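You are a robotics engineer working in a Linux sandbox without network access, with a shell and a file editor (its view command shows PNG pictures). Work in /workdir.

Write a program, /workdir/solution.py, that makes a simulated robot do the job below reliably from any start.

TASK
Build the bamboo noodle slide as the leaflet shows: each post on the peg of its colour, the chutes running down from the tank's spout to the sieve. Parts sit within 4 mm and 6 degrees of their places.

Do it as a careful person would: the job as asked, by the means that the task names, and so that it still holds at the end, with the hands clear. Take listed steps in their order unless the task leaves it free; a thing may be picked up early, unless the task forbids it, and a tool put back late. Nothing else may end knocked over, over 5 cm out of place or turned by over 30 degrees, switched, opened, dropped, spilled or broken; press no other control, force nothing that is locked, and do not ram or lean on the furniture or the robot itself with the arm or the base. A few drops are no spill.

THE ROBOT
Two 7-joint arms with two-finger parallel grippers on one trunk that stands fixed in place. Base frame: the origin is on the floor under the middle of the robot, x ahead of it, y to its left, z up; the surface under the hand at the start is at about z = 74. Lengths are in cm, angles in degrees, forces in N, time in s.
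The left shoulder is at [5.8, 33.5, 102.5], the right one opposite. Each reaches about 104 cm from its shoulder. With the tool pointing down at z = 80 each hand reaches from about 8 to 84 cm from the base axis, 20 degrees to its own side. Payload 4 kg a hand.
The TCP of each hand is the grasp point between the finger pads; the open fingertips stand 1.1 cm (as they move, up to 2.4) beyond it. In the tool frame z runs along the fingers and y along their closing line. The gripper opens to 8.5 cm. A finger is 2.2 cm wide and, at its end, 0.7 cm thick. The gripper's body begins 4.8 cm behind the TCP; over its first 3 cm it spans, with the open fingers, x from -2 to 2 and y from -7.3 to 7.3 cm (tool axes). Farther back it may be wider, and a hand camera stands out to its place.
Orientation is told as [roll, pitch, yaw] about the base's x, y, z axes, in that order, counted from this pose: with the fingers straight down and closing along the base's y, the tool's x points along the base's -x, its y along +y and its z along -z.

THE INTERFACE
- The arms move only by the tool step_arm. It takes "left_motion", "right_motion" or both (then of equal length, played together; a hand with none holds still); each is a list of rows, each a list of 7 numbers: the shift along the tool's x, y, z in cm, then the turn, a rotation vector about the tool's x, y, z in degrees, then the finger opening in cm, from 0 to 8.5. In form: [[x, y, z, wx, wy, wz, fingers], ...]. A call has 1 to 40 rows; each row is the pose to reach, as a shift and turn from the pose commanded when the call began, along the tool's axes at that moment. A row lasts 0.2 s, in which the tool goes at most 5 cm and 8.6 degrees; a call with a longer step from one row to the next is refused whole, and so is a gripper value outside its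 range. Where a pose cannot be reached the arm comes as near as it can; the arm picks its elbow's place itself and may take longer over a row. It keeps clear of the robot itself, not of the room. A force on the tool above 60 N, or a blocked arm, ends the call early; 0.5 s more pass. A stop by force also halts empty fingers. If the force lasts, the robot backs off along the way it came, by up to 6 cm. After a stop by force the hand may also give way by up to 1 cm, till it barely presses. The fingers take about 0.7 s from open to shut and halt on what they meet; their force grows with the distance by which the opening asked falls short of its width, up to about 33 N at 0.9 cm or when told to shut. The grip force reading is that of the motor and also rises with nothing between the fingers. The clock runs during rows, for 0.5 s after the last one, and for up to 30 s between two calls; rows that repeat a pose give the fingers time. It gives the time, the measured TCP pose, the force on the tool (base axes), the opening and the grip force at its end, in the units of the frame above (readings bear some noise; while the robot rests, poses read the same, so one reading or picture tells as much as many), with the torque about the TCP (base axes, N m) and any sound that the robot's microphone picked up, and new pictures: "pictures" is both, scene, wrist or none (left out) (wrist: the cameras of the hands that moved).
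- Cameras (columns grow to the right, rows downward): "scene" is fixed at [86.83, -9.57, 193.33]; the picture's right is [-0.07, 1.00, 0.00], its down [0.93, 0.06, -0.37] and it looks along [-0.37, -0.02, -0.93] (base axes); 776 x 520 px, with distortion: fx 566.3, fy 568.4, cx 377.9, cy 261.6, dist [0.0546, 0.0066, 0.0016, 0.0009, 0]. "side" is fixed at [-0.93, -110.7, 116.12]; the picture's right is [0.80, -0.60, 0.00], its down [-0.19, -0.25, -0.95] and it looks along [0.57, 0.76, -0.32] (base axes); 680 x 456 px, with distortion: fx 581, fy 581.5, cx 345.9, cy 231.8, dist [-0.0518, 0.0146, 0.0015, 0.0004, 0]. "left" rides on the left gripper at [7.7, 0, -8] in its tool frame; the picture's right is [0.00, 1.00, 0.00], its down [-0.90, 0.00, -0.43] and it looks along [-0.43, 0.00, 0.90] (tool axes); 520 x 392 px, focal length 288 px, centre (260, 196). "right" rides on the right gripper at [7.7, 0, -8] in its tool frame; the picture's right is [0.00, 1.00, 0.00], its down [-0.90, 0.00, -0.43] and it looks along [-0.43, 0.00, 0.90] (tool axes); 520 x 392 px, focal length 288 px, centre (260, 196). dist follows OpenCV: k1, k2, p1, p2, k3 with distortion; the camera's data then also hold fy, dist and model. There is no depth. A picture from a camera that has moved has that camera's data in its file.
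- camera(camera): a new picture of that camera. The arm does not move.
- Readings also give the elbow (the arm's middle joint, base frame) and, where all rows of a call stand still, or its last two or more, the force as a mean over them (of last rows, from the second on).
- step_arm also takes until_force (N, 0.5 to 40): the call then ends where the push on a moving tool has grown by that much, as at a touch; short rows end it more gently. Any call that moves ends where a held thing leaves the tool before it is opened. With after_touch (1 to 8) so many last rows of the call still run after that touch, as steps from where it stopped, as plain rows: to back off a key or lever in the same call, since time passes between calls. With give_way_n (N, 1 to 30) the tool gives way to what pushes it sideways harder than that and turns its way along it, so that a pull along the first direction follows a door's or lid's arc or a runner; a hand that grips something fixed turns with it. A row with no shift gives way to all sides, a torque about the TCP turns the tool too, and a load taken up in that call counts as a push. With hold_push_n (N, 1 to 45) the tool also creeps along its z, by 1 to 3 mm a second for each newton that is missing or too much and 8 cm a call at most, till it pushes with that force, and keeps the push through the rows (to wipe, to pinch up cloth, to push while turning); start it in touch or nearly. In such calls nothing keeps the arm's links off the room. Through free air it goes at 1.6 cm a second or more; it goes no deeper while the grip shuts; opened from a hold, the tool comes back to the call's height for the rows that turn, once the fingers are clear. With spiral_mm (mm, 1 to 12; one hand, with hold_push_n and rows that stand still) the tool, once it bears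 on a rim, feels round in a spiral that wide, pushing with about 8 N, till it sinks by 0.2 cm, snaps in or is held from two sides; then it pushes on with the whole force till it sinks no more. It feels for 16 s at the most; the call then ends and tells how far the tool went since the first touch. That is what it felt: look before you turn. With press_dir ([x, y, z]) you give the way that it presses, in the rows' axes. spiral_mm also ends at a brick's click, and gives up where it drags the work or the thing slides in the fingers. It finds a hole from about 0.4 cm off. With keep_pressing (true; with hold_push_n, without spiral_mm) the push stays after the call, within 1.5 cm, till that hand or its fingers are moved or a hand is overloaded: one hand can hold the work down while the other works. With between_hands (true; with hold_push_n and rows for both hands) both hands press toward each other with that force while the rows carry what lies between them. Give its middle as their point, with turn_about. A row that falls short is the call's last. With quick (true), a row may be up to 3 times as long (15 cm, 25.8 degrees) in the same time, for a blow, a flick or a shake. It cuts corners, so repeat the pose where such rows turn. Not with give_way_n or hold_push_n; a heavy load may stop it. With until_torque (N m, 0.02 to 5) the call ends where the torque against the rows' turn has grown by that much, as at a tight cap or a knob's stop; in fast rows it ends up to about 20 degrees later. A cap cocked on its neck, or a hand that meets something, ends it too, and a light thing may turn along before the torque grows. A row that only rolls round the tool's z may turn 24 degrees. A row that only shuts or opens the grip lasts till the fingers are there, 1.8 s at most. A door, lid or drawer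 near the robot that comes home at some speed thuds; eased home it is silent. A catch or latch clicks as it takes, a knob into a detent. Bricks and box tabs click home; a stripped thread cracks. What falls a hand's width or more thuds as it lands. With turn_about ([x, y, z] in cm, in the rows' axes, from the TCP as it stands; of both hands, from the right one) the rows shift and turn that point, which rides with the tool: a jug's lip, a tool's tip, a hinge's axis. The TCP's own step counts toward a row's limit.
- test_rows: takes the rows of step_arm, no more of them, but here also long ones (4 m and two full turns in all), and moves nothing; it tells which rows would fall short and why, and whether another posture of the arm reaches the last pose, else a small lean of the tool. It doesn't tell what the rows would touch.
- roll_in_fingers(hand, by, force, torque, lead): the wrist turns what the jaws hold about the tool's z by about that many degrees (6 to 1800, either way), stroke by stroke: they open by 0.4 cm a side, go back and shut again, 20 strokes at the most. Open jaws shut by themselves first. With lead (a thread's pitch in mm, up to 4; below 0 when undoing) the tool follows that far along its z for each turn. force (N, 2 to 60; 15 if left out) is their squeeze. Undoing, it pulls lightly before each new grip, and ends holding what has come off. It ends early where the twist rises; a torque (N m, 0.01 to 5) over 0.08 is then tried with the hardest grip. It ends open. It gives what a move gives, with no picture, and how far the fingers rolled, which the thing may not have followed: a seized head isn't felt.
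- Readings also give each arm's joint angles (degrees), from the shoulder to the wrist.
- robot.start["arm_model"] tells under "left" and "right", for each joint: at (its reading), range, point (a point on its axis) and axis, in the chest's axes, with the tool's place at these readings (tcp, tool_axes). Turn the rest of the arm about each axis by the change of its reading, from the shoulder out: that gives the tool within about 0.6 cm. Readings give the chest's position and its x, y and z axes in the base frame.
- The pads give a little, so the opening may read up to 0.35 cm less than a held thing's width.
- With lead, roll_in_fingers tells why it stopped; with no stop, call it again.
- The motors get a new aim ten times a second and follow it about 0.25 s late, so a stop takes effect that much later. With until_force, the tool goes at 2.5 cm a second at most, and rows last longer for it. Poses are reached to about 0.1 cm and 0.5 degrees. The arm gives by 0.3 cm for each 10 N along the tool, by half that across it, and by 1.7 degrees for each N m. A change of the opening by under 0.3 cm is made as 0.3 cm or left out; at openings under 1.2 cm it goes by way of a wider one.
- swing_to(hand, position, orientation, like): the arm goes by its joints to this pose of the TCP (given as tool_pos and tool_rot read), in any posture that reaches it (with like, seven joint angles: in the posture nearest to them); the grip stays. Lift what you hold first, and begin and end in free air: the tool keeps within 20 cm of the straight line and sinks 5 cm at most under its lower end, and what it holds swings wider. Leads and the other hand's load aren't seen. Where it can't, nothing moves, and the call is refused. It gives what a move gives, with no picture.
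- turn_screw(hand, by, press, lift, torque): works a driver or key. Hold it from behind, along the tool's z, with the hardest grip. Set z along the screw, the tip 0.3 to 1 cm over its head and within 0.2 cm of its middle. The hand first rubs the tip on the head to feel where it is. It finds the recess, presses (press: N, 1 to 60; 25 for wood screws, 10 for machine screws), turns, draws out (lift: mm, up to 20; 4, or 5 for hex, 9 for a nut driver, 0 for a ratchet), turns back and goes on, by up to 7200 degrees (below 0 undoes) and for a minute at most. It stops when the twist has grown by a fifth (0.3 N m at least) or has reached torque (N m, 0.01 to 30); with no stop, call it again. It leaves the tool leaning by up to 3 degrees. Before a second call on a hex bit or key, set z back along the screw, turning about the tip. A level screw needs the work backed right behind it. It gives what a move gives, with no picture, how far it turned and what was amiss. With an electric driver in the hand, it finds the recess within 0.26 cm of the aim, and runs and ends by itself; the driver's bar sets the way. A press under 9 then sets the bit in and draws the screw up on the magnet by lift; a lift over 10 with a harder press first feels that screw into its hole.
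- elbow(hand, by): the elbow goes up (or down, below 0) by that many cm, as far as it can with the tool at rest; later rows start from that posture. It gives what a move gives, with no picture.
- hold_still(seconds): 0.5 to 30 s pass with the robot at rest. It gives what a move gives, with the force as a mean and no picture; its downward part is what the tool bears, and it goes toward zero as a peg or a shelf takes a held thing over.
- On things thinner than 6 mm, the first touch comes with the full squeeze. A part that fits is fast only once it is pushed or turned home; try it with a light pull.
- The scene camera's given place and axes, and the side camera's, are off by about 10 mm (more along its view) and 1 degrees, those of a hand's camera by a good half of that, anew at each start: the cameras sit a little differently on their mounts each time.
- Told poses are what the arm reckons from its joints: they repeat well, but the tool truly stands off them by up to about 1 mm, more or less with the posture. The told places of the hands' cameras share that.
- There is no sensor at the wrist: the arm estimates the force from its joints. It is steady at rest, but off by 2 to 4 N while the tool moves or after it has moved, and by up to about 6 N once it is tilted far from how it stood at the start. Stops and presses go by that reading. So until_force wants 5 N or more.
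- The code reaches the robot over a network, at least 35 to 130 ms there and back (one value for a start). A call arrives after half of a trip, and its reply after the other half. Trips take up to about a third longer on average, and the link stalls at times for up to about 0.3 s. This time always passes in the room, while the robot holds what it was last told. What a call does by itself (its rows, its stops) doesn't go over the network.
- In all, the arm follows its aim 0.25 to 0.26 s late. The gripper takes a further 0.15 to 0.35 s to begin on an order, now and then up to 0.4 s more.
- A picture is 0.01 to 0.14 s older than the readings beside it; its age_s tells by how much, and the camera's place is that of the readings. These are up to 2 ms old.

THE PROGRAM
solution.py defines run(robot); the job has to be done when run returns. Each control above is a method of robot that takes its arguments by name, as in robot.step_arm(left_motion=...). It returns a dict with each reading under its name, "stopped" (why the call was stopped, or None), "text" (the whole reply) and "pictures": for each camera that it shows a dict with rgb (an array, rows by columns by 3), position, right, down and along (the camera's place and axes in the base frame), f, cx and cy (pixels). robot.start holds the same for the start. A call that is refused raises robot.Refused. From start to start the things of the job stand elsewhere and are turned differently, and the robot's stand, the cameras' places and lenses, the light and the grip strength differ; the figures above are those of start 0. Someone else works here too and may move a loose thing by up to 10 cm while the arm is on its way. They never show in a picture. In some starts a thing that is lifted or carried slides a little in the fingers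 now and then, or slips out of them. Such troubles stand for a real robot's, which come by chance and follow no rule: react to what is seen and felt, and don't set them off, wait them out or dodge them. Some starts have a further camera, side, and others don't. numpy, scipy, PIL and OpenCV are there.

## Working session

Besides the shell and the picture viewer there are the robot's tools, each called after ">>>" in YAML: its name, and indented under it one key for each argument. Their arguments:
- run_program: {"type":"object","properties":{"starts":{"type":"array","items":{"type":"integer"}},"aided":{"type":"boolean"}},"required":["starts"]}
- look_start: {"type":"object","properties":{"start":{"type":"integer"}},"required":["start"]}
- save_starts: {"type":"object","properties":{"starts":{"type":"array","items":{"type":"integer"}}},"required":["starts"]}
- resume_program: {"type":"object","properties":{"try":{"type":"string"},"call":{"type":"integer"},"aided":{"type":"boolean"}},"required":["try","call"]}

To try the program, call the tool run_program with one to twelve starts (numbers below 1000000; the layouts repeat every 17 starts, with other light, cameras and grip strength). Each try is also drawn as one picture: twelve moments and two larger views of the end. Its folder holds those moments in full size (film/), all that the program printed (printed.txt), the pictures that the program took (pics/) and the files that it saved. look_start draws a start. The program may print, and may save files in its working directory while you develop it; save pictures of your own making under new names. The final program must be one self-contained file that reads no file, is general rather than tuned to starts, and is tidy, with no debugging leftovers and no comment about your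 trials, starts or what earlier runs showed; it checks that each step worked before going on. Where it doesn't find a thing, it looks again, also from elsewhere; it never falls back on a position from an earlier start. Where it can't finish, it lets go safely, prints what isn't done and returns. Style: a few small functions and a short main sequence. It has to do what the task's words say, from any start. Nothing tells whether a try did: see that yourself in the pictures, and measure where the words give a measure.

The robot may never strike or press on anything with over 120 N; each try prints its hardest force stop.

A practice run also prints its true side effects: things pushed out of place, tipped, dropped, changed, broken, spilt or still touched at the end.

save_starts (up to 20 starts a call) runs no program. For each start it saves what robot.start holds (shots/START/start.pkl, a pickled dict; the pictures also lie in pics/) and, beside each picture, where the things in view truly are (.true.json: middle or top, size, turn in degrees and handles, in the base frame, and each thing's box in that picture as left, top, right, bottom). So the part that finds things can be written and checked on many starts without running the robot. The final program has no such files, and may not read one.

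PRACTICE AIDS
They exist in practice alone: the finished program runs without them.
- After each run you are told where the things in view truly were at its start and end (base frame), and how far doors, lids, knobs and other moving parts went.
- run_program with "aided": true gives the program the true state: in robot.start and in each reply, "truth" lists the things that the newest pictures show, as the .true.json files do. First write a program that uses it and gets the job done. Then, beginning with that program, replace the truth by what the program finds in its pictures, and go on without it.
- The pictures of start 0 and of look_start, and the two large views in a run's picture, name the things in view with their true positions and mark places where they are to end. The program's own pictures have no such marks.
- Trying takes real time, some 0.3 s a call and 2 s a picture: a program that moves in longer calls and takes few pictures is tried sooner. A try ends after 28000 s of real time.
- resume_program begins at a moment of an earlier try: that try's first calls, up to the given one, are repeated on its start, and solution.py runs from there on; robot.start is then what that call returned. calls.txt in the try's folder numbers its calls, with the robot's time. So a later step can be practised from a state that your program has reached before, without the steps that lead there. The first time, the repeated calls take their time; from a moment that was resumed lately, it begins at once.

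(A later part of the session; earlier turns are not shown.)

```bash
cd /workdir; ls; ls dev src runs | head -150; wc -l src/*.py; cat dev/mk.sh
```

```text
calib0.py
dev
fitshape.py
fs1.py
fs2.py
fs3.py
lib0.py
mont.py
p1.pkl
p2.pkl
p3.pkl
pics
runs
shapes_dev.py
shots
solution.py
src
start0
util.py
v
dev:
all4.sh
cal0.pkl
cal1.pkl
cal10.pkl
cal11.pkl
cal12.pkl
cal13.pkl
cal14.pkl
cal15.pkl
cal16.pkl
cal2.pkl
cal3.pkl
cal4.pkl
cal5.pkl
cal6.pkl
cal7.pkl
cal8.pkl
cal9.pkl
ed.py
extra_spout.py
found0.pkl
found1.pkl
found10.pkl
found11.pkl
found12.pkl
found13.pkl
found14.pkl
found15.pkl
found16.pkl
found2.pkl
found3.pkl
found4.pkl
found5.pkl
found6.pkl
found7.pkl
found8.pkl
found9.pkl
miss.py
mk.sh
ms.py
off.py
ortho.py
pix.pkl
res.py
rp.py
shp.py
survey0.py
sv.py
t1.py
t10.py
t11.py
t12.py
t13.py
t14.py
t15.py
t16.py
t17.py
t18.py
t19.py
t2.py
t20.py
t21.py
t22.py
t23.py
t24.py
t25.py
t26.py
t27.py
t28.py
t29.py
t3.py
t30.py
t31.py
t32.py
t4.py
t40.py
t41.py
t42.py
t43.py
t44.py
t45.py
t46.py
t5.py
t6.py
t7.py
t8.py
t9.py
tail.py
tr.sh
z.py
z2.py

runs:
002_start0
003_start0
004_start0
005_start0
005_start10
005_start2
005_start6
006_start0
007_start0
007_start1
007_start2
007_start3
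007_start4
007_start5
007_start6
007_start7
007_start8
008_start10
008_start11
008_start12
008_start13
008_start14
008_start15
008_start16
008_start9
009_start0
010_start0
011_start0
011_start1
012_start1
012_start2
012_start3
012_start4
012_start5
012_start6
013_start3
014_start3
015_start1
015_start2
015_start4
015_start5
016_start2
017_start6
017_start7
017_start8
017_start9
018_start9
019_start10
019_start11
019_start12
019_start13
020_start0
020_start14
020_start15
020_start16
021_start12
   225 src/a_geometry.py
   210 src/b_parts.py
   314 src/c_sight.py
   138 src/d_arm.py
   168 src/e_bench.py
   224 src/f_plan.py
   279 src/g_look.py
   430 src/h_task.py
  1988 total
cd /workdir; if [ "$1" = final ]; then cat src/*.py | grep -v '# DEV$' > solution.py; else cat src/*.py dev/tail.py > solution.py; fi; python -c "import solution"; wc -l solution.py
```

```bash
cd /workdir; cat src/h_task.py
```

```text
# ---------------------------------------------------------------- handling

TOUCH, PRESS = 6, 12
SLIPS = [shift(z=down) @ turn(y=swivel) for down in (0, 1.2) for swivel in (0, -18, 18)]
HOPS = [(0, 0), (0, 0), *[(0.19, yaw) for yaw in (90, 270, 30, 210, 150, 330)]]


def reach(bench, plan):
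    """Brings the open fingers to a thing after a last look at it; tells why they stopped early, if they did."""
    hand, thing = plan.hand, plan.thing
    make_way(bench, hand)
    travel(bench, hand, plan.pick @ shift(z=-BACK), plan.grip.opening)
    view, others = hand.look(), bench.things(thing)
    guesses = [thing.T @ other @ inv(thing.T) for other in (SAME, *thing.shape.lookalikes)]
    change, match = track([thing], [view], others, (0.2, 0.2, 0.05, 1, 1, 1.5), (0.7, 0.7, 0.2, 4, 4, 6), guesses)
    seen = settled(as_coloured(thing.after(change), [view], others), others)
    snap("measure", view, [seen], others, round(match, 2), gap(thing.T, seen.T))  # DEV
    grasp, thing.T = seen.T @ inv(thing.T) @ plan.pick, seen.T
    shifted = norm(grasp[:3, 3] - plan.pick[:3, 3]) > 0.8 or norm(turn_of(inv(grasp) @ plan.pick)) > 7
    if match < (THERE if shifted else GONE):
        bench.lose(thing)
    recheck(bench, [view], bench.loose)
    if bench.lost or shifted:
        raise Trouble("things have moved")
    hand.grip = plan.grip
    return hand.play(np.array([grasp @ shift(z=z) for z in np.linspace(-BACK, 0, 10)]), until_force=8)


def pick(bench, plan):
    """Takes hold of a thing, draws it out of where it is and lifts it."""
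    hand, thing, stop = plan.hand, plan.thing, reach(bench, plan)
    if not stop:
        hand.set_fingers(max(plan.grip.width - 1.2, 0))
    note("grasp", stop, hand.read("gripper_width"), plan.grip.width, hand.read("grip_force"), gap(hand.pose, plan.pick))  # DEV
    if stop or not hand.holds:
        let_go(hand)
        bench.lose(thing)
        raise Trouble(f"the fingers missed the {thing.shape.name}")
    bench.remove(thing)
    hand.load = Thing(thing.shape, inv(hand.pose) @ thing.T)
    stuck = bench.on_base(thing) and hand.go(shift(*2 * bench.exit_of(thing)) @ hand.pose, 0.6)
    if stuck or hand.go(shift(z=LIFT) @ hand.pose, 1.5):
        raise Trouble(f"the {thing.shape.name} did not lift")


def roll_clear(bench, plan):
    """Rolls a lying post a little way with a fingertip; where it ends has to be seen."""
    hand, stop = plan.hand, reach(bench, plan)
    note("roll", stop, gap(hand.pose, plan.pick), hand.read("contact_force"))  # DEV
    hand.go(plan.place @ inv(plan.pick) @ hand.pose, 0.3, until_force=PRESS)
    note("rolled", hand.reading["stopped"], gap(hand.pose, plan.place), hand.read("contact_force"))  # DEV
    hand.go(shift(z=LIFT) @ hand.pose, 0.6)
    bench.lose(plan.thing)


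def let_go(hand):
    """Opens the fingers a little and draws them back."""
    hand.set_fingers(hand.grip.opening)
    hand.load = None
    hand.go(hand.pose @ shift(z=-BACK), 1.2)


def measure_load(bench, hand, view):
    """Corrects how the load lies in the fingers, in which it may have slid or swivelled."""
    guesses = [hand.pose @ slip @ inv(hand.pose) for slip in SLIPS]
    roll = 2 if hand.load.shape is CHUTE else 0.4
    change, match = track([hand.carried], [view], bench.things(), (0.1, 0.15, 0.08, roll, 1.2, 0.6),
                          (0.6, 0.15, 0.6, 2.5, 8, 2), guesses, hand.pose)
    thing = hand.carried.after(change)
    snap("load", view, [thing], bench.things(), round(match, 2), gap(SAME, inv(hand.pose) @ thing.T @ inv(hand.load.T)), hand.read("gripper_width"))  # DEV
    if match < GONE or not hand.holds:
        raise Trouble(f"the {thing.shape.name} is not in the fingers as it should be")
    hand.load.T = inv(hand.pose) @ thing.T


def measure_site(bench, step, view):
    """Corrects the base with all that is built on it, and then each part that is to carry the step's part."""
    site, load = [bench.base, *bench.built.values()], view.hand.carried
    axes = shift(*bench.goal(step)[:3, 3])
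    change, match = track(site, [view], bench.things(*site) + [load], FLAT * 0.2, FLAT * 1.2, axes=axes)
    snap("site", view, [Thing(t.shape, change @ t.T) for t in site], bench.things(*site) + [load], round(match, 2), gap(axes, change @ axes))  # DEV
    if match < (GONE + THERE) / 2:
        bench.lost.append(bench.base)
        raise Trouble("the base is not where it was")
    bench.move_base(change)
    for thing in [bench.built[k] for k in dict(step.anchors)]:
        others = bench.things(thing) + [load]
        fitted, match = refit(thing, [view], others, FLAT * (0.1, 0.1, 1, 1, 1, 2), thing.T)
        snap("support", view, [fitted], others, round(match, 2), gap(thing.T, fitted.T))  # DEV
        if match > THERE:
            thing.T = fitted.T
        elif match < GONE and shows([view], thing, others):
            bench.lose(thing)
            raise Trouble(f"the {thing.shape.name} is not where it was")


def placement(bench, hand, goal, per_degree=0.003):
    """A tool pose that has the load at a goal and the gripper clear of things; turning there has its cost."""
    poses = goal @ hand.load.shape.spins @ inv(hand.load.T)
    turning = np.array([norm((course_of(hand.side, T) - hand.course)[3:]) for T in poses])
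    room = Room(bench.things() + bench.lost, margin=0.06)
    pose = room.cheapest(hand.side, poses, strain(hand.side, poses) + per_degree * turning, hand.grip)[1]
    if pose is None:
        raise Trouble(f"the {hand.load.shape.name} cannot be placed in this grip")
    return pose


def peek(bench, hand, step, above):
    """A pose at or beside the one given that shows both the load's foot and the parts that are to carry it."""
    def open_to(T, points, blockers):
        eye, ahead = moved(T, CAMERA), moved(inv(T), points) - CAMERA
        inside = np.abs(np.degrees(np.arctan2(-ahead[:, 0], ahead[:, 2])) - CAMERA_SLANT) < 32
        return np.mean(inside & (cast(blockers, eye, unit(points - eye))[0] > norm(points - eye, axis=1)))

    def worth(T):
        load, gripper = Thing(hand.load.shape, T @ hand.load.T), Thing(gripper_of(hand.grip.width), T)
        shown = open_to(T, load.T[:3, 3] + square, bench.built.values()) / 2
        shown += sum(open_to(T, mark + square, [load, gripper]) / len(marks) for mark in marks)
        return shown - 0.02 * norm(T[:3, 3] - above[:3, 3])

    square = np.array([(x, y, 0.3) for x in (-1.2, 1.2) for y in (-1.2, 1.2)])
    marks = [moved(bench.built[k].T, point) for k, point in step.anchors]
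    room, boxes = bench.room(), gripper_boxes(hand.grip.width, hand.grip.width)
    poses = [shift(*turn(z=yaw)[:3, 0] * far) @ above for far in (2.5, 4.5, 6.5, 8) for yaw in range(0, 360, 30)]
    poses = [T for T in poses if slack(hand.side, T) > 6 and min(room.gaps(hand.side, T, boxes, hand.load)) > 1.3]
    return max([above, *poses], key=worth)


def lower_home(hand, place, depth):
    """Lowers the load till it bears, and presses if it catches; tells whether it is home and can be let go."""
    def short():
        return hand.pose[2, 3] - place[2, 3]

    stop = hand.go(shift(z=-0.5) @ place, 0.4, until_force=TOUCH)
    note("touch", bool(stop), round(short(), 2), hand.read("contact_force"), gap(place, hand.pose))  # DEV
    if 0.15 < short() < depth - 0.25:
        hand.play([hand.pose] * 4, hold_push_n=PRESS, press_dir=(-UP @ hand.pose[:3, :3]).tolist())
        note("press", round(short(), 2), hand.read("contact_force"), gap(place, hand.pose))  # DEV
    return -0.45 < short() < np.clip(depth - 0.3, 0.3, 0.7) and hand.holds


def on_both_posts(bench, hand, step):
    """Whether both legs of the held chute are home; if one has caught, the chute may settle between loose fingers."""
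    legs, shut = [moved(inv(step.T) @ STEPS[k].T, point) for k, point in step.anchors], hand.opening
    for openings in ((), (hand.grip.width + 0.4, shut)):
        for opening in openings:
            hand.set_fingers(opening)
        measure_load(bench, hand, hand.look())
        note("legs", (moved(hand.carried.T, legs) - moved(bench.goal(step), legs)).ravel())  # DEV
        if (moved(hand.carried.T, legs) - moved(bench.goal(step), legs))[:, 2].max() < 0.45:
            return True
    return False


def length_in_boss(view, spout, way):
    """How much of the spout's leading end the boss hides; copper is a much stronger colour than cane."""
    axis = spout.T[:3, 2] * np.sign(spout.T[:3, 2] @ way)
    spots = view.project(spout.centre + 0.55 * UP + np.arange(2.4, 0.3, -0.05)[:, None] * axis)[0]
    rgb = cv2.remap(view.rgb, spots[None].astype("f4"), None, cv2.INTER_LINEAR)[0]
    strength = 1 - rgb.min(1) / (rgb.max(1) + 1)
    return 0.2 + 0.05 * np.sum(strength > np.median(strength[-8:]) + 0.2)


def slide_home(hand, place, way, depth):
    """Slides the spout in; it starts a little high, as the boss rises when the tank gives way before it."""
    for beyond, rise, short in ((0.1, 0.1, 0.22), (0.6, 0, 0.32), (0.9, -0.1, 0.42)):
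        hand.go(shift(*beyond * way + rise * UP) @ place, 0.3, until_force=TOUCH)
        view = hand.look()
        inside = length_in_boss(view, hand.carried, way)
        snap("slide", view, [hand.carried], [], beyond, round(inside, 2), hand.read("contact_force"), gap(place, hand.pose))  # DEV
        if inside > depth - short:
            return not hand.go(shift(*0.1 * way) @ place, 0.3) and hand.holds
        if inside < 0.35:
            break
    return False


def insert(bench, hand, step, hop):
    """Measures the load and its place and tries once to bring it home, off the aim by a hop (length and heading)."""
    way = bench.way(step)
    hover = shift(*-way * (step.depth + 1.2))
    travel(bench, hand, peek(bench, hand, step, shift(z=1.2) @ hover @ placement(bench, hand, bench.goal(step))))
    view = hand.look()
    measure_load(bench, hand, view)
    measure_site(bench, step, view)
    aside = hop[0] * turn(*way * hop[1])[:3, :3] @ hand.pose[:3, 1]
    place = shift(*aside) @ placement(bench, hand, bench.goal(step), per_degree=1)
    travel(bench, hand, hover @ place)
    home = slide_home(hand, place, way, step.depth) if step.shape is SPOUT else lower_home(hand, place, step.depth)
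    if home and (step.shape is not CHUTE or on_both_posts(bench, hand, step)):
        return True
    note("MISS", hop)  # DEV
    hand.go(hover @ place, 0.6)
    return False


def mount(bench, hand, index):
    """Puts the load in its place, lets go and checks that it sits there."""
    step, taken = STEPS[index], hand.load.T
    for hop in HOPS:
        if insert(bench, hand, step, hop):
            break
        slid = hand.load.T @ inv(taken)
        if hop is HOPS[-1] or norm(slid[:3, 3]) > 1 or norm(turn_of(slid)) > 12:
            raise Trouble(f"the {step.shape.name} does not go home in this grip")
    bench.built[index] = Thing(step.shape, bench.goal(step))
    let_go(hand)
    confirm(bench, index, [hand.look()])


def lower_and_let_go(bench, hand, place):
    """Lowers the load toward a pose of the tool till it, or a fingertip, touches, and notes how it comes to lie."""
    hand.go(shift(z=-0.8) @ place, 0.4, until_force=TOUCH)
    note("down", gap(place, hand.pose))  # DEV
    thing = hand.carried
    let_go(hand)
    bench.add(refit(thing, [hand.look()], bench.things(), (0.4, 0.4, 0.3, 4, 4, 3))[0])


def set_down(bench, hand, spot):
    """Carries the load to a free spot and leaves it there."""
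    travel(bench, hand, shift(z=1.5) @ placement(bench, hand, shift(z=1) @ spot))
    with suppress(Trouble):
        measure_load(bench, hand, hand.look())
    if not hand.holds:
        raise Trouble(f"the {hand.load.shape.name} has slipped out")
    above = placement(bench, hand, shift(z=1) @ spot, per_degree=1)
    travel(bench, hand, above)
    lower_and_let_go(bench, hand, shift(z=-1) @ above)


def put_away(bench, hand):
    """Sets the load down on the first free spot that its grip allows: upright, lying, or else as it hangs."""
    shape, room = hand.load.shape, bench.room()
    for rest in (*shape.rests, shape.grounded(hand.carried.T)):
        for spot in free_spots(shape, rest, room, bench.area, hand.carried.centre)[:300]:
            poses = shift(z=1) @ spot @ shape.spins @ inv(hand.load.T)
            if room.cheapest(hand.side, poses, strain(hand.side, poses), hand.grip, 12)[1] is not None:
                return set_down(bench, hand, spot)
    raise Trouble(f"there is no room to set the {shape.name} down")


# ---------------------------------------------------------------- the job

ATTEMPTS = 12


def plan_detour(bench, thing, rest, goal, room):
    """A move to a free spot from which the thing can go on to its goal, if it has one, or be raised further."""
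    raised = [inv(rest) @ other for other in thing.shape.rests if other[2, 2] > rest[2, 2] + 0.1]
    best, best_spot = NO_PLAN, None
    spots = free_spots(thing.shape, rest, bench.room() if goal is None else room, bench.area, thing.centre)
    for count, spot in enumerate(spots[:600:5]):
        if count >= 40 and best.hand:
            break
        plan = plan_move(bench.hands, thing, spot, room, bench.whims, False, best.cost)
        cost = plan.cost + norm(spot[:3, 3] - thing.centre) / 12
        if cost < best.cost and goal is not None:
            onward = [(goal, True)] + [(spot @ change, False) for change in raised]
            cost += min(plan_move(bench.hands, Thing(thing.shape, spot), T, room, bench.whims, firm,
                                  best.cost - cost).cost for T, firm in onward)
        if cost < best.cost:
            best, best_spot = plan._replace(cost=cost - 1), spot
    return best, best_spot


def plan_best(bench, things, goal):
    """The best move of one of the things: straight to the goal, if any, or to a spot if that is much easier."""
    rooms, best = {thing: bench.room(thing) for thing in things}, (np.inf, NO_PLAN, None)
    rooms = {thing: room for thing, room in rooms.items() if not room.covers(thing, bench.exit_of(thing))}
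    for rest, extra in zip([None, *things[0].shape.rests], (0, 9, 30, 55, 80, 105)):
        for thing, room in rooms.items() if extra < best[0] else ():
            if rest is not None:
                plan, spot = plan_detour(bench, thing, rest, goal, room)
                best = min(best, (plan.cost + extra, plan, spot), key=itemgetter(0))
            elif goal is not None:
                plan = plan_move(bench.hands, thing, goal, room, bench.whims)
                best = min(best, (plan.cost + 4 * max(bench.setbacks - 2, 0), plan, None), key=itemgetter(0))
    return best[1:]


def takeable(bench, thing, room):
    """Whether a hand could lift a thing out of a room; a part in its place takes a firm grip."""
    firm = any(sits_at(thing, bench.base.T @ step.T) for step in STEPS if step.shape is thing.shape)
    return (not room.covers(thing, bench.exit_of(thing))
            and plan_move(bench.hands, thing, thing.T, room, np.zeros, firm).hand is not None)


def plan_roll(bench, post):
    """A move that rolls a lying post away from what it lies against; a fingertip comes down just behind its top."""
    room, bare, plans = bench.room(post), Room([bench.base, *bench.fixtures]), [NO_PLAN]
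    lying = post.shape in POSTS.values() and abs(post.T[2, 2]) < 0.3
    for ahead in np.outer((1, -1), unit(np.cross(UP, post.T[:3, 2]))) if lying else ():
        if takeable(bench, post.after(shift(*1.5 * ahead)), bare):
            behind = frame(np.c_[np.cross(ahead, UP), ahead, UP], post.centre) @ shift(0, -0.7, 0.75)
            poses = np.array([behind @ shift(x) @ turn(x=-10) @ turn(y=tilt) @ shift(y=RAKE.width / 2) @ turn(z=flip)
                              @ RAKE.T for x in (0, -1.5, 1.5) for tilt in (0, -25, 25) for flip in (0, 180)])
            for hand in bench.hands:
                costs = strain(hand.side, poses) + np.arange(len(poses)) / 4 + bench.whims(len(poses))
                costs += [room.crowding(hand.side, shift(*3 * ahead) @ T, RAKE) for T in poses]
                cost, T = room.cheapest(hand.side, poses, costs, RAKE)
                plans += [] if T is None else [Plan(cost, hand, post, RAKE, T, shift(*3 * ahead) @ T)]
    return min(plans, key=itemgetter(0)), None


def first_to_go(bench, thing, stuck=()):
    """The thing itself if it can be taken, else the first that has to make way for it; None if that is no help."""
    others = [other for other in (*bench.built.values(), *bench.loose) if other not in (thing, *stuck)]
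    if takeable(bench, thing, bench.room(thing)):
        return thing
    if not takeable(bench, thing, bench.room(thing, *others)):
        return None
    for other in sorted(others, key=lambda other: (not bench.carries(other), -norm(other.centre - thing.centre))):
        rest = [each for each in others if each is not other]
        others = rest if takeable(bench, thing, bench.room(thing, *rest)) else others
    return first_to_go(bench, max(others, key=lambda other: other.centre[2]), (*stuck, thing))


def walled_in(bench, part):
    """The loose things that no hand could take any more once a part is built."""
    room, around = Room(bench.things(*bench.loose) + [part]), cKDTree(np.vstack([part.skin, bench.base.skin]))
    return [thing for thing in bench.loose
            if around.query(thing.skin)[0].min() < 10 and not takeable(bench, thing, room)]


def next_move(bench, step):
    """What to move next for a step, a part or what is in its way, and the spot for it if not its place."""
    part, strays = Thing(step.shape, bench.goal(step)), list(filter(bench.on_base, bench.loose))
    things = [thing for thing in bench.loose if thing.shape is step.shape]
    if not things:
        raise Trouble(f"no {step.shape.name} is to be seen")
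    plan, spot = plan_best(bench, [thing for thing in things if thing in strays] or things, part.T)
    for thing in dict.fromkeys([*strays, *(walled_in(bench, part) if plan.hand else things), part]):
        first = part if thing is plan.thing else first_to_go(bench, thing)
        if first is not part:
            aside = plan_best(bench, [first], None) if first else plan_roll(bench, thing)
            if aside[0].hand:
                return aside
    if not plan.hand:
        plan, spot = plan_best(bench, things, part.T)
    if plan.hand:
        return plan, spot
    for thing in things:
        bench.lose(thing)
    raise Trouble(f"the {step.shape.name} cannot be reached")


def empty_hands(bench):
    """Sets down what is still held after some trouble; a load that is gone counts as lost below the hand."""
    for hand in bench.hands:
        if hand.load and hand.holds:
            put_away(bench, hand)
        elif hand.load:
            bench.lose(Thing(hand.load.shape, shift(*hand.carried.centre[:2], TABLE_TOP) @ hand.load.shape.rests[0]))
            hand.load = None


def advance(bench):
    """Makes one move toward the first step of the leaflet that isn't done."""
    if not bench.surveyed:
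        survey(bench, scatter=bench.setbacks)
    empty_hands(bench)
    look_for_missing(bench)
    checkpoint(bench, bench.to_do()[0] if bench.to_do() else 18)  # DEV
    for index in bench.to_do()[:1]:
        plan, spot = next_move(bench, STEPS[index])
        note("plan", index, plan.hand.side, round(plan.cost, 1), desc(plan.thing), course_of(plan.hand.side, plan.pick), course_of(plan.hand.side, plan.place), spot is not None)  # DEV
        if plan.grip is RAKE:
            return roll_clear(bench, plan)
        pick(bench, plan)
        if spot is None:
            mount(bench, plan.hand, index)
        else:
            set_down(bench, plan.hand, spot)


def inspect(bench):
    """Looks at the finished slide from all round; a part that sits right vouches for those that carry it."""
    views, site = overview(bench), [bench.base, *bench.built.values()]
    bench.move_base(fit(site, views, bench.things(*site), FLAT * 0.3)[0])
    for index, thing in list(bench.built.items()):
        if not bench.carries(thing):
            confirm(bench, index, views)


def build(bench, refused):
    """Works through the leaflet, and tries each step again when something goes wrong."""
    attempts = Counter()
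    while bench.to_do():
        index = bench.to_do()[0]
        if attempts[index] == ATTEMPTS:
            raise Trouble(f"the {STEPS[index].shape.name} could not be put in its place")
        try:
            advance(bench)
            bench.setbacks = 0
            if not bench.to_do():
                inspect(bench)
        except (Trouble, refused) as trouble:
            note("TROUBLE", index, trouble)  # DEV
            print(f"Trying again: {trouble}.")
            bench.setbacks += 1
        attempts[index] += 1


def unload(bench, hand):
    """Sets down what a hand holds right below it."""
    if hand.load:
        lower_and_let_go(bench, hand, shift(z=-bench.room().height(hand.carried.skin)) @ hand.pose)


def withdraw(bench, refused):
    """Sets down whatever is held and takes both hands away."""
    for action in (empty_hands, *(partial(last, hand=hand) for last in (unload, park) for hand in bench.hands)):
        try:
            action(bench)
        except (Trouble, refused) as trouble:
            print(f"While withdrawing: {trouble}.")


def run(robot):
    bench = Bench(robot)
    try:
        build(bench, robot.Refused)
    except (Trouble, robot.Refused) as trouble:
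        print(f"Stopped: {trouble}.")
    withdraw(bench, robot.Refused)
    left = ", ".join(STEPS[index].shape.name for index in bench.to_do())
    print(f"Not in place: {left}." if left else "The slide is built.")
```

```bash
cd /workdir; cat src/a_geometry.py src/b_parts.py
```

```text
"""Builds the bamboo noodle slide of the leaflet.

The hand cameras are calibrated on the base, every part is found by fitting its model to the pictures, and each
part is measured again before it is gripped, in the fingers, and once it is in its place. Units: cm, degrees, N.
"""
import itertools
from collections import Counter, namedtuple
from contextlib import suppress
from functools import cached_property, lru_cache, partial
from operator import itemgetter

import cv2
import numpy as np
from numpy.linalg import inv, norm
from scipy import ndimage
from scipy.optimize import least_squares
from scipy.spatial import cKDTree
from scipy.spatial.transform import Rotation

# ---------------------------------------------------------------- frames

UP = np.array([0.0, 0.0, 1.0])
SAME = np.eye(4)


def frame(rotation=np.eye(3), place=(0, 0, 0)):
    T = np.eye(4)
    T[:3, :3], T[:3, 3] = rotation, place
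    return T


def shift(x=0.0, y=0.0, z=0.0):
    return frame(place=(x, y, z))


def turn(x=0.0, y=0.0, z=0.0):
    """A turn given as a rotation vector."""
    return frame(cv2.Rodrigues(np.radians([x, y, z], dtype=float))[0])


def turn_of(T):
    return Rotation.from_matrix(T[:3, :3]).as_rotvec(degrees=True)


def moved(T, points):
    return np.asarray(points, float) @ T[:3, :3].T + T[:3, 3]


def unit(v):
    return v / np.maximum(norm(v, axis=-1, keepdims=True), 1e-9)


def angle(a, b):
    return np.degrees(np.arccos(np.clip(unit(np.asarray(a, float)) @ unit(np.asarray(b, float)), -1, 1)))


def heading(v):
    return np.degrees(np.arctan2(v[1], v[0]))


def nudged(T, step, about=(0, 0, 0)):
    """T shifted by step[:3] and turned by step[3:] (outer axes) about one of its own points."""
    pivot = moved(T, about)
    return shift(*(pivot + step[:3])) @ turn(*step[3:]) @ shift(*-pivot) @ T


def spaced(length, step):
    """Fractions of a length, evenly spread about a step apart."""
    count = max(1, int(np.ceil(length / step)))
    return (np.arange(count) + 0.5) / count


# ---------------------------------------------------------------- solids

GREEN, PALE, WOOD, BOARD, COPPER, BROWN, RED, YELLOW, BLUE, WHITE, GREY, BLACK, CHINA, EDGE = range(1, 15)
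FACE = 16  # added to a paint to tell two neighbouring faces of one colour apart


class Box:
    def __init__(self, T, size, paint):
        self.T, self.back, self.half, self.paints = T, inv(T), np.array(size) / 2, [paint]
        self.centre, self.radius = T[:3, 3], norm(self.half)

    def hit(self, eye, rays):
        """Depth and paint where rays (in the solid's frame) first meet it."""
        rays = np.where(np.abs(rays) < 1e-9, 1e-9, rays)
        middle, reach = -eye / rays, self.half / np.abs(rays)
        enter, leave = (middle - reach).max(1), (middle + reach).min(1)
        return np.where((enter < leave) & (enter > 0), enter, np.inf), np.full(len(rays), self.paints[0])

    def edges(self, eye, step):
        """Points on the lines that may show as edges from the eye, and the lines' directions."""
        points, along = [], []
        for axis, a, b in itertools.product(range(3), (-1, 1), (-1, 1)):
            s = 2 * spaced(2 * self.half[axis], step) - 1
            points.append(np.roll(np.c_[s, a + 0 * s, b + 0 * s], axis, 1) * self.half)
            along.append(np.tile(np.eye(3)[axis], (len(s), 1)))
        return np.vstack(points), np.vstack(along)

    def skin(self, step):
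        grid = np.meshgrid(*[np.linspace(-1, 1, int(2 * h / step) + 2) for h in self.half])
        points = np.stack(grid, -1).reshape(-1, 3)
        return points[np.abs(points).max(1) == 1] * self.half


class Lathe:
    """A profile of (radius, height, paint of the next stretch) spun about z; a half one keeps only x > 0.

    The profile runs outward along the bottom, up the outside and inward along the top.
    """

    def __init__(self, T, profile, half=False):
        self.T, self.back, self.is_half = T, inv(T), half
        self.corners = np.array([p[:2] for p in profile], float)
        self.paints = np.array([p[2] for p in profile[:-1]])
        self.start, self.run = self.corners[:-1], np.diff(self.corners, axis=0)
        self.a, self.b = unit(self.run)[:, 1], -unit(self.run)[:, 0]
        self.c = self.a * self.start[:, 0] + self.b * self.start[:, 1]
        middle = (self.corners[:, 1].min() + self.corners[:, 1].max()) / 2
        self.centre, self.radius = moved(T, (0, 0, middle)), norm(self.corners - (0, middle), axis=1).max()

    def hit(self, eye, rays):
        a, b, (x, y, z) = self.a, self.b, rays.T[:, :, None]
        k = self.c - b * eye[2]
        A = a * a * (x * x + y * y) - (b * z) ** 2
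        B = a * a * (eye[0] * x + eye[1] * y) + k * b * z
        C = a * a * (eye[0] ** 2 + eye[1] ** 2) - k * k
        with np.errstate(all="ignore"):
            t = np.where(a == 0, k / np.minimum(b * z, -1e-9), (-B - np.sign(a) * np.sqrt(B * B - A * C)) / A)
            r = np.hypot(eye[0] + t * x, eye[1] + t * y) - self.start[:, 0]
            h = eye[2] + t * z - self.start[:, 1]
            s = (r * self.run[:, 0] + h * self.run[:, 1]) / (self.run ** 2).sum(1)
            good = (t > 0) & (s >= 0) & (s <= 1) & (np.abs(a * r + b * h) < 1e-3)
            if self.is_half:
                good &= eye[0] + t * x > 0
        t = np.where(good, t, np.inf)
        return t.min(1), self.paints[t.argmin(1)]

    def circle(self, r, z, step):
        w = 2 * np.pi * spaced(2 * np.pi * r, step)
        return np.c_[r * np.cos(w), r * np.sin(w), z + 0 * w], np.c_[-np.sin(w), np.cos(w), 0 * w]

    def edges(self, eye, step):
        lines = [self.circle(r, z, step) for r, z in np.unique(self.corners, axis=0) if r > 0]
        for start, run, a, b, c in zip(self.start, self.run, self.a, self.b, self.c):
            lean, reach = c - b * eye[2], a * np.hypot(eye[0], eye[1])
            for side in (-1, 1) if abs(lean) < abs(reach) else ():
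                w = np.arctan2(eye[1], eye[0]) + side * np.arccos(lean / reach)
                plane = np.array([[np.cos(w), np.sin(w), 0], [0, 0, 1]])
                s = spaced(norm(run), step)[:, None]
                lines.append(((start + s * run) @ plane, unit(run @ plane) + 0 * s))
        points, along = (np.vstack(column) for column in zip(*lines))
        keep = (points[:, 0] > 0) | (not self.is_half)
        return points[keep], along[keep]

    def skin(self, step):
        rings = [start + s * run for start, run in zip(self.start, self.run)
                 for s in np.linspace(0, 1, int(norm(run) / step) + 2)[:-1]] + [self.corners[-1]]
        points = np.vstack([self.circle(r, z, step)[0] for r, z in rings])
        return points[(points[:, 0] > 0) | (not self.is_half)]


class Shape:
    """Solids joined rigidly; it rests at certain tilts, spins change nothing and lookalike moves change little."""

    def __init__(self, name, solids, rests=((0, 0),), spins=(SAME,), grips=(), lookalikes=(), step=0.4):
        self.name, self.solids, self.spins, self.grips = name, solids, np.array(spins), grips
        self.lookalikes, self.paints = lookalikes, list({p % FACE for s in solids for p in s.paints} - {BLACK})
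        self.skin = np.vstack([moved(s.T, s.skin(step)) for s in solids])
        self.centre = (self.skin.min(0) + self.skin.max(0)) / 2
        self.radius = norm(self.skin - self.centre, axis=1).max() + 0.1
        self.rests = [self.grounded(turn(*tilt)) for tilt in rests]
        self.is_round = len(spins) > 2

    def grounded(self, T):
        """The pose T moved so that the shape stands on the origin."""
        return shift(*-moved(T, self.centre)[:2], -moved(T, self.skin)[:, 2].min()) @ T


class Thing:
    """A shape at a pose."""

    def __init__(self, shape, T):
        self.shape, self.T = shape, T

    @property
    def centre(self):
        return moved(self.T, self.shape.centre)

    @property
    def skin(self):
        return moved(self.T, self.shape.skin)

    def after(self, change):
        return Thing(self.shape, change @ self.T)

    def edges(self, eye, step):
        points, along, own_eye = [], [], moved(inv(self.T), eye)
        for solid in self.shape.solids:
            T = self.T @ solid.T
            own_points, own_along = solid.edges(moved(solid.back, own_eye), step)
            points.append(moved(T, own_points))
            along.append(own_along @ T[:3, :3].T)
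        return np.vstack(points), np.vstack(along)


def passing(eye, rays, ball):
    """Which rays pass through the ball that holds a shape or solid."""
    to = ball.centre - eye
    return np.flatnonzero(to @ to - (rays @ to) ** 2 < ball.radius ** 2)


def cast(things, eye, rays):
    """Depth, paint and index of the thing that each unit ray meets first (inf, 0, -1 where it meets none)."""
    depth, paint, owner = np.full(len(rays), np.inf), np.zeros(len(rays), int), np.full(len(rays), -1)
    for index, thing in enumerate(things):
        own_eye, own_rays = (eye - thing.T[:3, 3]) @ thing.T[:3, :3], rays @ thing.T[:3, :3]
        near = passing(own_eye, own_rays, thing.shape)
        for solid in thing.shape.solids if len(near) else ():
            some = near[passing(own_eye, own_rays[near], solid)]
            if len(some):
                t, p = solid.hit(moved(solid.back, own_eye), own_rays[some] @ solid.back[:3, :3].T)
                first = t < depth[some]
                depth[some[first]], paint[some[first]], owner[some[first]] = t[first], p[first], index
    return depth, paint, owner


# ---------------------------------------------------------------- the kit

TABLE_TOP, BASE_TOP, TRAY_TOP = 74.0, 1.6, 0.8
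FINGERS_DOWN = turn(y=180)
SPINS = [turn(z=a) for a in range(0, 360, 15)]
PEGS = {RED: [(9.08, -9.08), (-1.92, -9.08)], YELLOW: [(10.5, 6.43), (10.5, -4.57)],
        BLUE: [(-5.02, 8.24), (5.98, 8.24)], WHITE: [(-12.23, 10.84), (-12.23, 5.64)]}
POST_HEIGHTS = {RED: 4.0, YELLOW: 7.8, BLUE: 11.6, WHITE: 15.0}
CUP_RINGS, TUB_RING = [(-3.82, 0.63), (3.98, -0.37)], (-9.23, -7.57)
SPOUT_HEIGHT = 3.42

Grip = namedtuple("Grip", "T width opening cost firm")


def fingertips(width):
    """How far the fingertips stand beyond the TCP at an opening."""
    return 1.1 + 5.75 * (np.sqrt(1 - ((width / 2 - 0.57) / 5.75) ** 2) - 0.765)


def grips(contact, width, bites, tilts=(0, 15, 30, 45, 60), flips=(0,), gap=0.9, cost=0.0, firm=True):
    """Tool poses that close along the y of a contact frame, from above it or tilted about that y.

    A bite is how far the fingertips reach past the contact. Grips that aren't firm serve only to set a part down.
    """
    return [Grip(contact @ turn(y=tilt) @ turn(z=flip) @ FINGERS_DOWN @ shift(z=bite - fingertips(width)), width,
                 min(width + 2 * gap * share, 8.5), cost + rank + (tilt / 25) ** 2 + 3 * (1 - share), firm)
            for (rank, bite), tilt, flip, share
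            in itertools.product(enumerate(bites), sorted({*tilts, *-np.array(tilts)}), flips, (1, 0.5))]


RAKE = Grip(FINGERS_DOWN @ shift(z=-fingertips(3.2)), 3.2, 3.2, 0, False)


def make_base():
    solids = [Box(shift(z=BASE_TOP / 2), (31.45, 26.25, BASE_TOP), BOARD)]
    for paint, places in PEGS.items():
        for place in places:
            T = shift(*place, BASE_TOP + 0.01)
            solids.append(Lathe(T, [(1.8, 0, paint), (1.25, 0)]))
            solids.append(Lathe(T, [(0.6, 0, PALE), (0.6, 1.55, PALE), (0.44, 1.8, PALE + FACE), (0, 1.8)]))
    for place, r in [(CUP_RINGS[0], 2.5), (CUP_RINGS[1], 2.5), (TUB_RING, 4.99)]:
        profile = [(r + 0.34, 0, BROWN), (r + 0.34, 0.27, BROWN), (r, 0.27, BROWN), (r, 0)]
        solids.append(Lathe(shift(*place, BASE_TOP), profile))
    return Shape("base", solids, step=0.5)


def make_post(name, band):
    h = POST_HEIGHTS[band]
    profile = [(0, 1.9, BLACK), (0.68, 1.9, BLACK), (0.68, 0, GREEN), (1.19, 0, GREEN), (1.19, 0.5, band),
               (1.24, 0.5, band), (1.24, 1.7, band), (1.19, 1.7, GREEN), (1.19, h, PALE), (0.6, h, PALE + FACE),
               (0.6, h + 0.76, PALE + FACE), (0.45, h + 1, PALE), (0, h + 1)]
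    high = grips(shift(z=max(h - 1.8, 2.6)), 2.38, (1.7, 0.8))
    low = [grip for z in 1.9 + (h - 2) * spaced(h - 2, 3) for grip in
           grips(shift(z=z), 2.38, (0.3,), (30, 45, 60), cost=3)]
    lying = [grip for z in h * spaced(h, 1.4) for grip in
             grips(shift(z=z) @ turn(y=90), 2.38, (0.7, 0.3), (0, 25), (0, 180), cost=abs(z / h - 0.5) * 6, firm=False)]
    cornered = [grip for z in h * spaced(h, 2.8) for grip in
                grips(shift(z=z) @ turn(y=90), 2.3, (0.05,), (0,), (0, 180), gap=0.4,
                      cost=9 + abs(z / h - 0.5) * 12, firm=False)]
    return Shape(name, [Lathe(SAME, profile)], [(0, 0), (0, 90)], SPINS, high + low + lying + cornered)


def make_chute():
    axis = frame([(1, 0, 0), (0, 1, 0), (-0.07, 0, 1)], (0, 0, 4.27))  # sheared: it slopes, but its ends are plumb
    pipe = [(0, -9.5, PALE), (2.1, -9.5, GREEN), (2.1, 9.5, PALE), (1.74, 9.5, PALE + FACE),
            (1.74, -9.1, PALE + FACE), (0, -9.1)]
    solids = [Lathe(axis @ turn(y=90), pipe, half=True), Box(axis @ shift(x=-9.3), (0.4, 3.48, 0.01), PALE)]
    solids += [Box(axis @ shift(y=y), (19, 0.36, 0.01), PALE) for y in (-1.92, 1.92)]
    for x, h in ((-5.5, 2.8), (5.5, 2.05)):
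        profile = [(0, 1.3, BLACK), (0.68, 1.3, BLACK), (0.68, 0, GREEN), (1.23, 0, GREEN), (1.23, h, GREEN), (0, h)]
        solids.append(Lathe(shift(x), profile))
    across = [grip for flip in (0, 180) for x, cost in ((-1.6, 0), (-4, 1.5), (4, 3))
              for grip in grips(turn(z=flip) @ shift(x, 0, 4.1), 4.16, (1.5,), (0, 15, 30, 45), gap=0.8, cost=cost)]
    end = grips(shift(-9.3, 0, 4.92) @ turn(z=90), 0.4, (0.8,), (0, 35, 42), (0, 180), cost=3, firm=False)
    legs = [grip for (x, z), roll in itertools.product(((-5.5, 0.8), (5.5, 0.1)), (79, -79, 130, -130)) for grip in
            grips(shift(x, 0, z) @ turn(x=roll) @ turn(z=90), 2.46, (0.6,), (0,), (0, 180), cost=3, firm=False)]
    return Shape("chute", solids, [(0, 0), (79, 0), (-79, 0), (180, 0)], grips=across + end + legs,
                 lookalikes=[turn(z=180), *(shift(x) for x in (-4.5, -2, 2, 4.5))])


def make_tank():
    body = [(0, 1.8, GREEN), (2.87, 1.8, GREEN), (2.87, 8, PALE), (2.44, 8, PALE + FACE), (2.44, 2.6, PALE + FACE),
            (0, 2.6)]
    boss = [(0.98, 2.6, COPPER), (0.98, 4.5, COPPER), (0.64, 4.5, BLACK), (0.64, 2.9, BLACK), (0, 2.9)]
    solids = [Lathe(SAME, body), Lathe(shift(z=SPOUT_HEIGHT) @ turn(y=90), boss),
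              Box(shift(z=1.62), (2.4, 7.6, 0.36), PALE)]
    solids += [Lathe(shift(y=y), [(0, 0, GREEN), (1.26, 0, GREEN), (1.26, 1.5)]) for y in (-2.6, 2.6)]
    round_about = [grip for spin in SPINS for grip in grips(spin @ shift(z=6.3), 5.78, (1.3, 0.3), (0, 20, 35, 50))]
    toppled = [grip for spin in SPINS for tilt, z in ((85, 5.3), (135, 3.2)) for grip in
               grips(spin @ shift(z=z) @ turn(y=tilt), 5.78, (0.8,), (0,), (0, 180), firm=False)]
    return Shape("tank", solids, [(0, 0), (0, -83), (78, 0), (-78, 0), (180, 0)], grips=round_about + toppled,
                 lookalikes=[turn(z=a) for a in (30, -30, 60, -60, 90, 180)])


def make_lid():
    profile = [(0, 0, PALE), (2.3, 0, PALE), (2.3, 0.6, PALE), (2.9, 0.6, PALE), (2.9, 1.1, PALE), (0.89, 1.1, BROWN),
               (0.89, 2.58, BROWN), (0, 2.58)]
    knob = grips(shift(z=2.1), 1.78, (0.65, 0.3), (0, 15, 30))
    disc = grips(shift(z=0.85), 5.8, (0.4, 0.1), (0, 15, 30, 45), cost=4)
    toppled = [grip for tilt in (90, 160) for grip in
               grips(shift(z=0.85) @ turn(y=tilt), 5.8, (0.4, 0), (0,), (0, 180), firm=False)]
    return Shape("lid", [Lathe(SAME, profile)], [(0, 0), (0, 38), (0, 145), (0, 180)], SPINS, knob + disc + toppled)


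def make_spout():
    profile = [(0, -1, BLACK), (0.38, -1, BLACK), (0.38, -2.6, PALE), (0.48, -2.6, PALE), (0.6, -2.42, PALE),
               (0.6, 2.42, PALE), (0.48, 2.6, PALE), (0.38, 2.6, BLACK), (0.38, 1, BLACK), (0, 1)]
    spins = [spin @ end for spin in SPINS[::2] for end in (SAME, turn(y=180))]
    near_end = [grip for tilt, bites in ((0, (0.38, 0.25)), (15, (0.12,)))
                for grip in grips(shift(z=1.2) @ turn(y=90), 1.2, bites, (tilt,))]
    lengthwise = [grip for aside, cost in ((0, 3), (-0.85, 6), (0.85, 6)) for grip in
                  grips(shift(y=aside) @ turn(y=90) @ turn(z=90), 5.2, (0.25, -0.1), (0, 15), cost=cost, firm=False)]
    return Shape("spout", [Lathe(SAME, profile)], [(0, 90)], spins, near_end + lengthwise,
                 lookalikes=[shift(z=z) for z in (-2, 2)])


def make_cup():
    profile = [(0, 0, WHITE), (2.26, 0, CHINA), (2.82, 4.55, WHITE), (2.49, 4.55, CHINA), (1.98, 0.5, CHINA), (0, 0.5)]
    outside = grips(shift(z=3.6), 5.56, (1.2, 0.3))
    wall = grips(shift(0, 2.6, 4.1) @ turn(x=-7), 0.35, (1.2,), (0, 15), (0, 180), gap=0.6, cost=4)
    toppled = [grip for tilt in (83, 132) for grip in
               grips(shift(z=2.2) @ turn(y=tilt), 5.3, (0.6,), (0,), (0, 180), firm=False)]
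    return Shape("cup", [Lathe(SAME, profile)], [(0, 0), (0, 83), (0, 180)], SPINS, outside + wall + toppled)


def make_tub():
    profile = [(0, 0, WOOD), (4.66, 0, WOOD + FACE), (5.01, 4.1, WOOD), (4.38, 4.1, WOOD + FACE), (4.1, 0.7, WOOD),
               (0, 0.7)]
    wall = grips(shift(0, 4.55, 3.1) @ turn(x=-4.7), 0.93, (1.4,), (0, 15, 30), (0, 180))
    return Shape("tub", [Lathe(SAME, profile)], [(0, 0), (180, 0)], SPINS, wall)


def make_sieve():
    profile = [(0, 0, WOOD), (3.1, 0, WOOD), (4.1, 2.38, PALE), (4.78, 2.38, PALE), (4.78, 3.13, PALE),
               (3.84, 3.13, WOOD), (2.8, 0.4, WOOD), (0, 0.4)]
    flange = grips(shift(0, 4.28, 2.8), 1.05, (0.17,), (0, 15), (0, 180), gap=0.7)
    return Shape("sieve", [Lathe(SAME, profile)], [(0, 0), (180, 0)], SPINS, flange)


def make_tray(name, size, studs=()):
    solids = [Box(shift(z=TRAY_TOP / 2), (*size, TRAY_TOP), BROWN)]
    solids += [Box(shift(x, y, TRAY_TOP + h / 2), (long, wide, h), BROWN) for x, y, long, wide, h in studs]
    return Shape(name, solids, step=0.5)


def make_gripper(width):
    """The fingers and palm as their own camera sees them, a little enlarged."""
    def link(a, b, thick, wide):
        a, b = np.array(a), np.array(b)
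        return shift(0, *(a + b) / 2) @ turn(x=-heading((b - a)[::-1])), (wide, thick, norm(b - a) + thick * 0.6)

    y, tip = width / 2, fingertips(width)
    bend = np.arccos((y - 0.57) / 5.75) - np.radians(56.8)
    finger = [(shift(0, y + 0.7, tip - 1.8), (2.6, 1.6, 4.0)), (shift(0, y + 1.55, tip - 4.8), (3.3, 3.2, 2.4)),
              link((1.32, -7.75), (y + 0.75, tip - 4.45), 1.6, 4.2),
              link((y + 2.4, tip - 5.1), (3.06 + 3.17 * np.cos(bend), -8.35 + 3.17 * np.sin(bend)), 1.7, 3.1)]
    boxes = [Box(side @ T, size, BLACK) for T, size in finger for side in (SAME, turn(z=180))]
    return Shape("gripper", boxes + [Box(shift(z=-7.7), (4.3, 7.8, 6.2), BLACK)], step=4)


BASE, CHUTE, TANK, LID, SPOUT = make_base(), make_chute(), make_tank(), make_lid(), make_spout()
CUP, TUB, SIEVE = make_cup(), make_tub(), make_sieve()
POSTS = {band: make_post(f"{name} post", band)
         for name, band in (("white", WHITE), ("blue", BLUE), ("yellow", YELLOW), ("red", RED))}
STUDS = [(x, y, 0.8, 0.8, 1.1) for x in (5, 11.8) for y in (-9.3, -3.1, 3.1, 9.3)]
TRAYS = [make_tray("post tray", (30, 25), STUDS + [(-11.9, y, 2.5, 0.5, 0.8) for y in (5.3, 8.9)]),
         make_tray("chute tray", (30, 26))]
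HOLLOWS = {CHUTE: [shift(z=4.27) @ turn(y=4) @ shift(x, 0, -1.14) @ turn(y=90) for x in np.arange(-6.5, 9, 0.75)],
           SIEVE: [shift(z=1) @ turn(z=yaw) @ turn(y=90) for yaw in range(0, 180, 15)]}  # where the spout can lie
PAGE = turn(y=30)
LEAFLET = Shape("leaflet", [Box(PAGE @ shift(0.1, 0, 15.6), (0.2, 42, 30), WHITE)], step=0.7)

# A step puts a shape at a pose on the base. It goes in along a way for a depth; its anchors are the points of
# earlier steps' parts that carry it, and it follows them by a share of their offset.
Step = namedtuple("Step", "shape T depth anchors way share", defaults=((), -UP, 1))


def leaflet_steps():
    """The steps in the leaflet's order."""
    def add(*fields):
        steps.append(Step(*fields))
        return len(steps) - 1

    def stand(band):
        return [(add(POSTS[band], shift(*peg, BASE_TOP), 1.8), (0, 0, POST_HEIGHTS[band] + 0.8)) for peg in PEGS[band]]

    def bridge(shape, band, tops, yaw):
        T = shift(*np.mean(PEGS[band], axis=0), BASE_TOP + POST_HEIGHTS[band]) @ turn(z=yaw)
        return add(shape, T, 1.0, tops)

    steps = []
    tub = add(TUB, shift(*TUB_RING, BASE_TOP), 0.3)
    for ring in CUP_RINGS:
        add(CUP, shift(*ring, BASE_TOP), 0.3)
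    add(SIEVE, steps[tub].T @ shift(z=1.78), 2.4, [(tub, (0, 0, 4.1))], -UP, 0.5)
    red, yellow = stand(RED), stand(YELLOW)
    bridge(CHUTE, RED, red, 180)
    bridge(CHUTE, YELLOW, yellow, -90)
    blue, white = stand(BLUE), stand(WHITE)
    bridge(CHUTE, BLUE, blue, 0)
    tank = bridge(TANK, WHITE, white, 0)
    add(LID, steps[tank].T @ shift(z=7.4), 0.6, [(tank, (0, 0, 8))])
    add(SPOUT, steps[tank].T @ shift(5.6, 0, SPOUT_HEIGHT) @ turn(y=90), 1.5,
        [(tank, (x, 0, SPOUT_HEIGHT)) for x in (3, 4.5)], (-1, 0, 0))
    return steps


STEPS = leaflet_steps()
```

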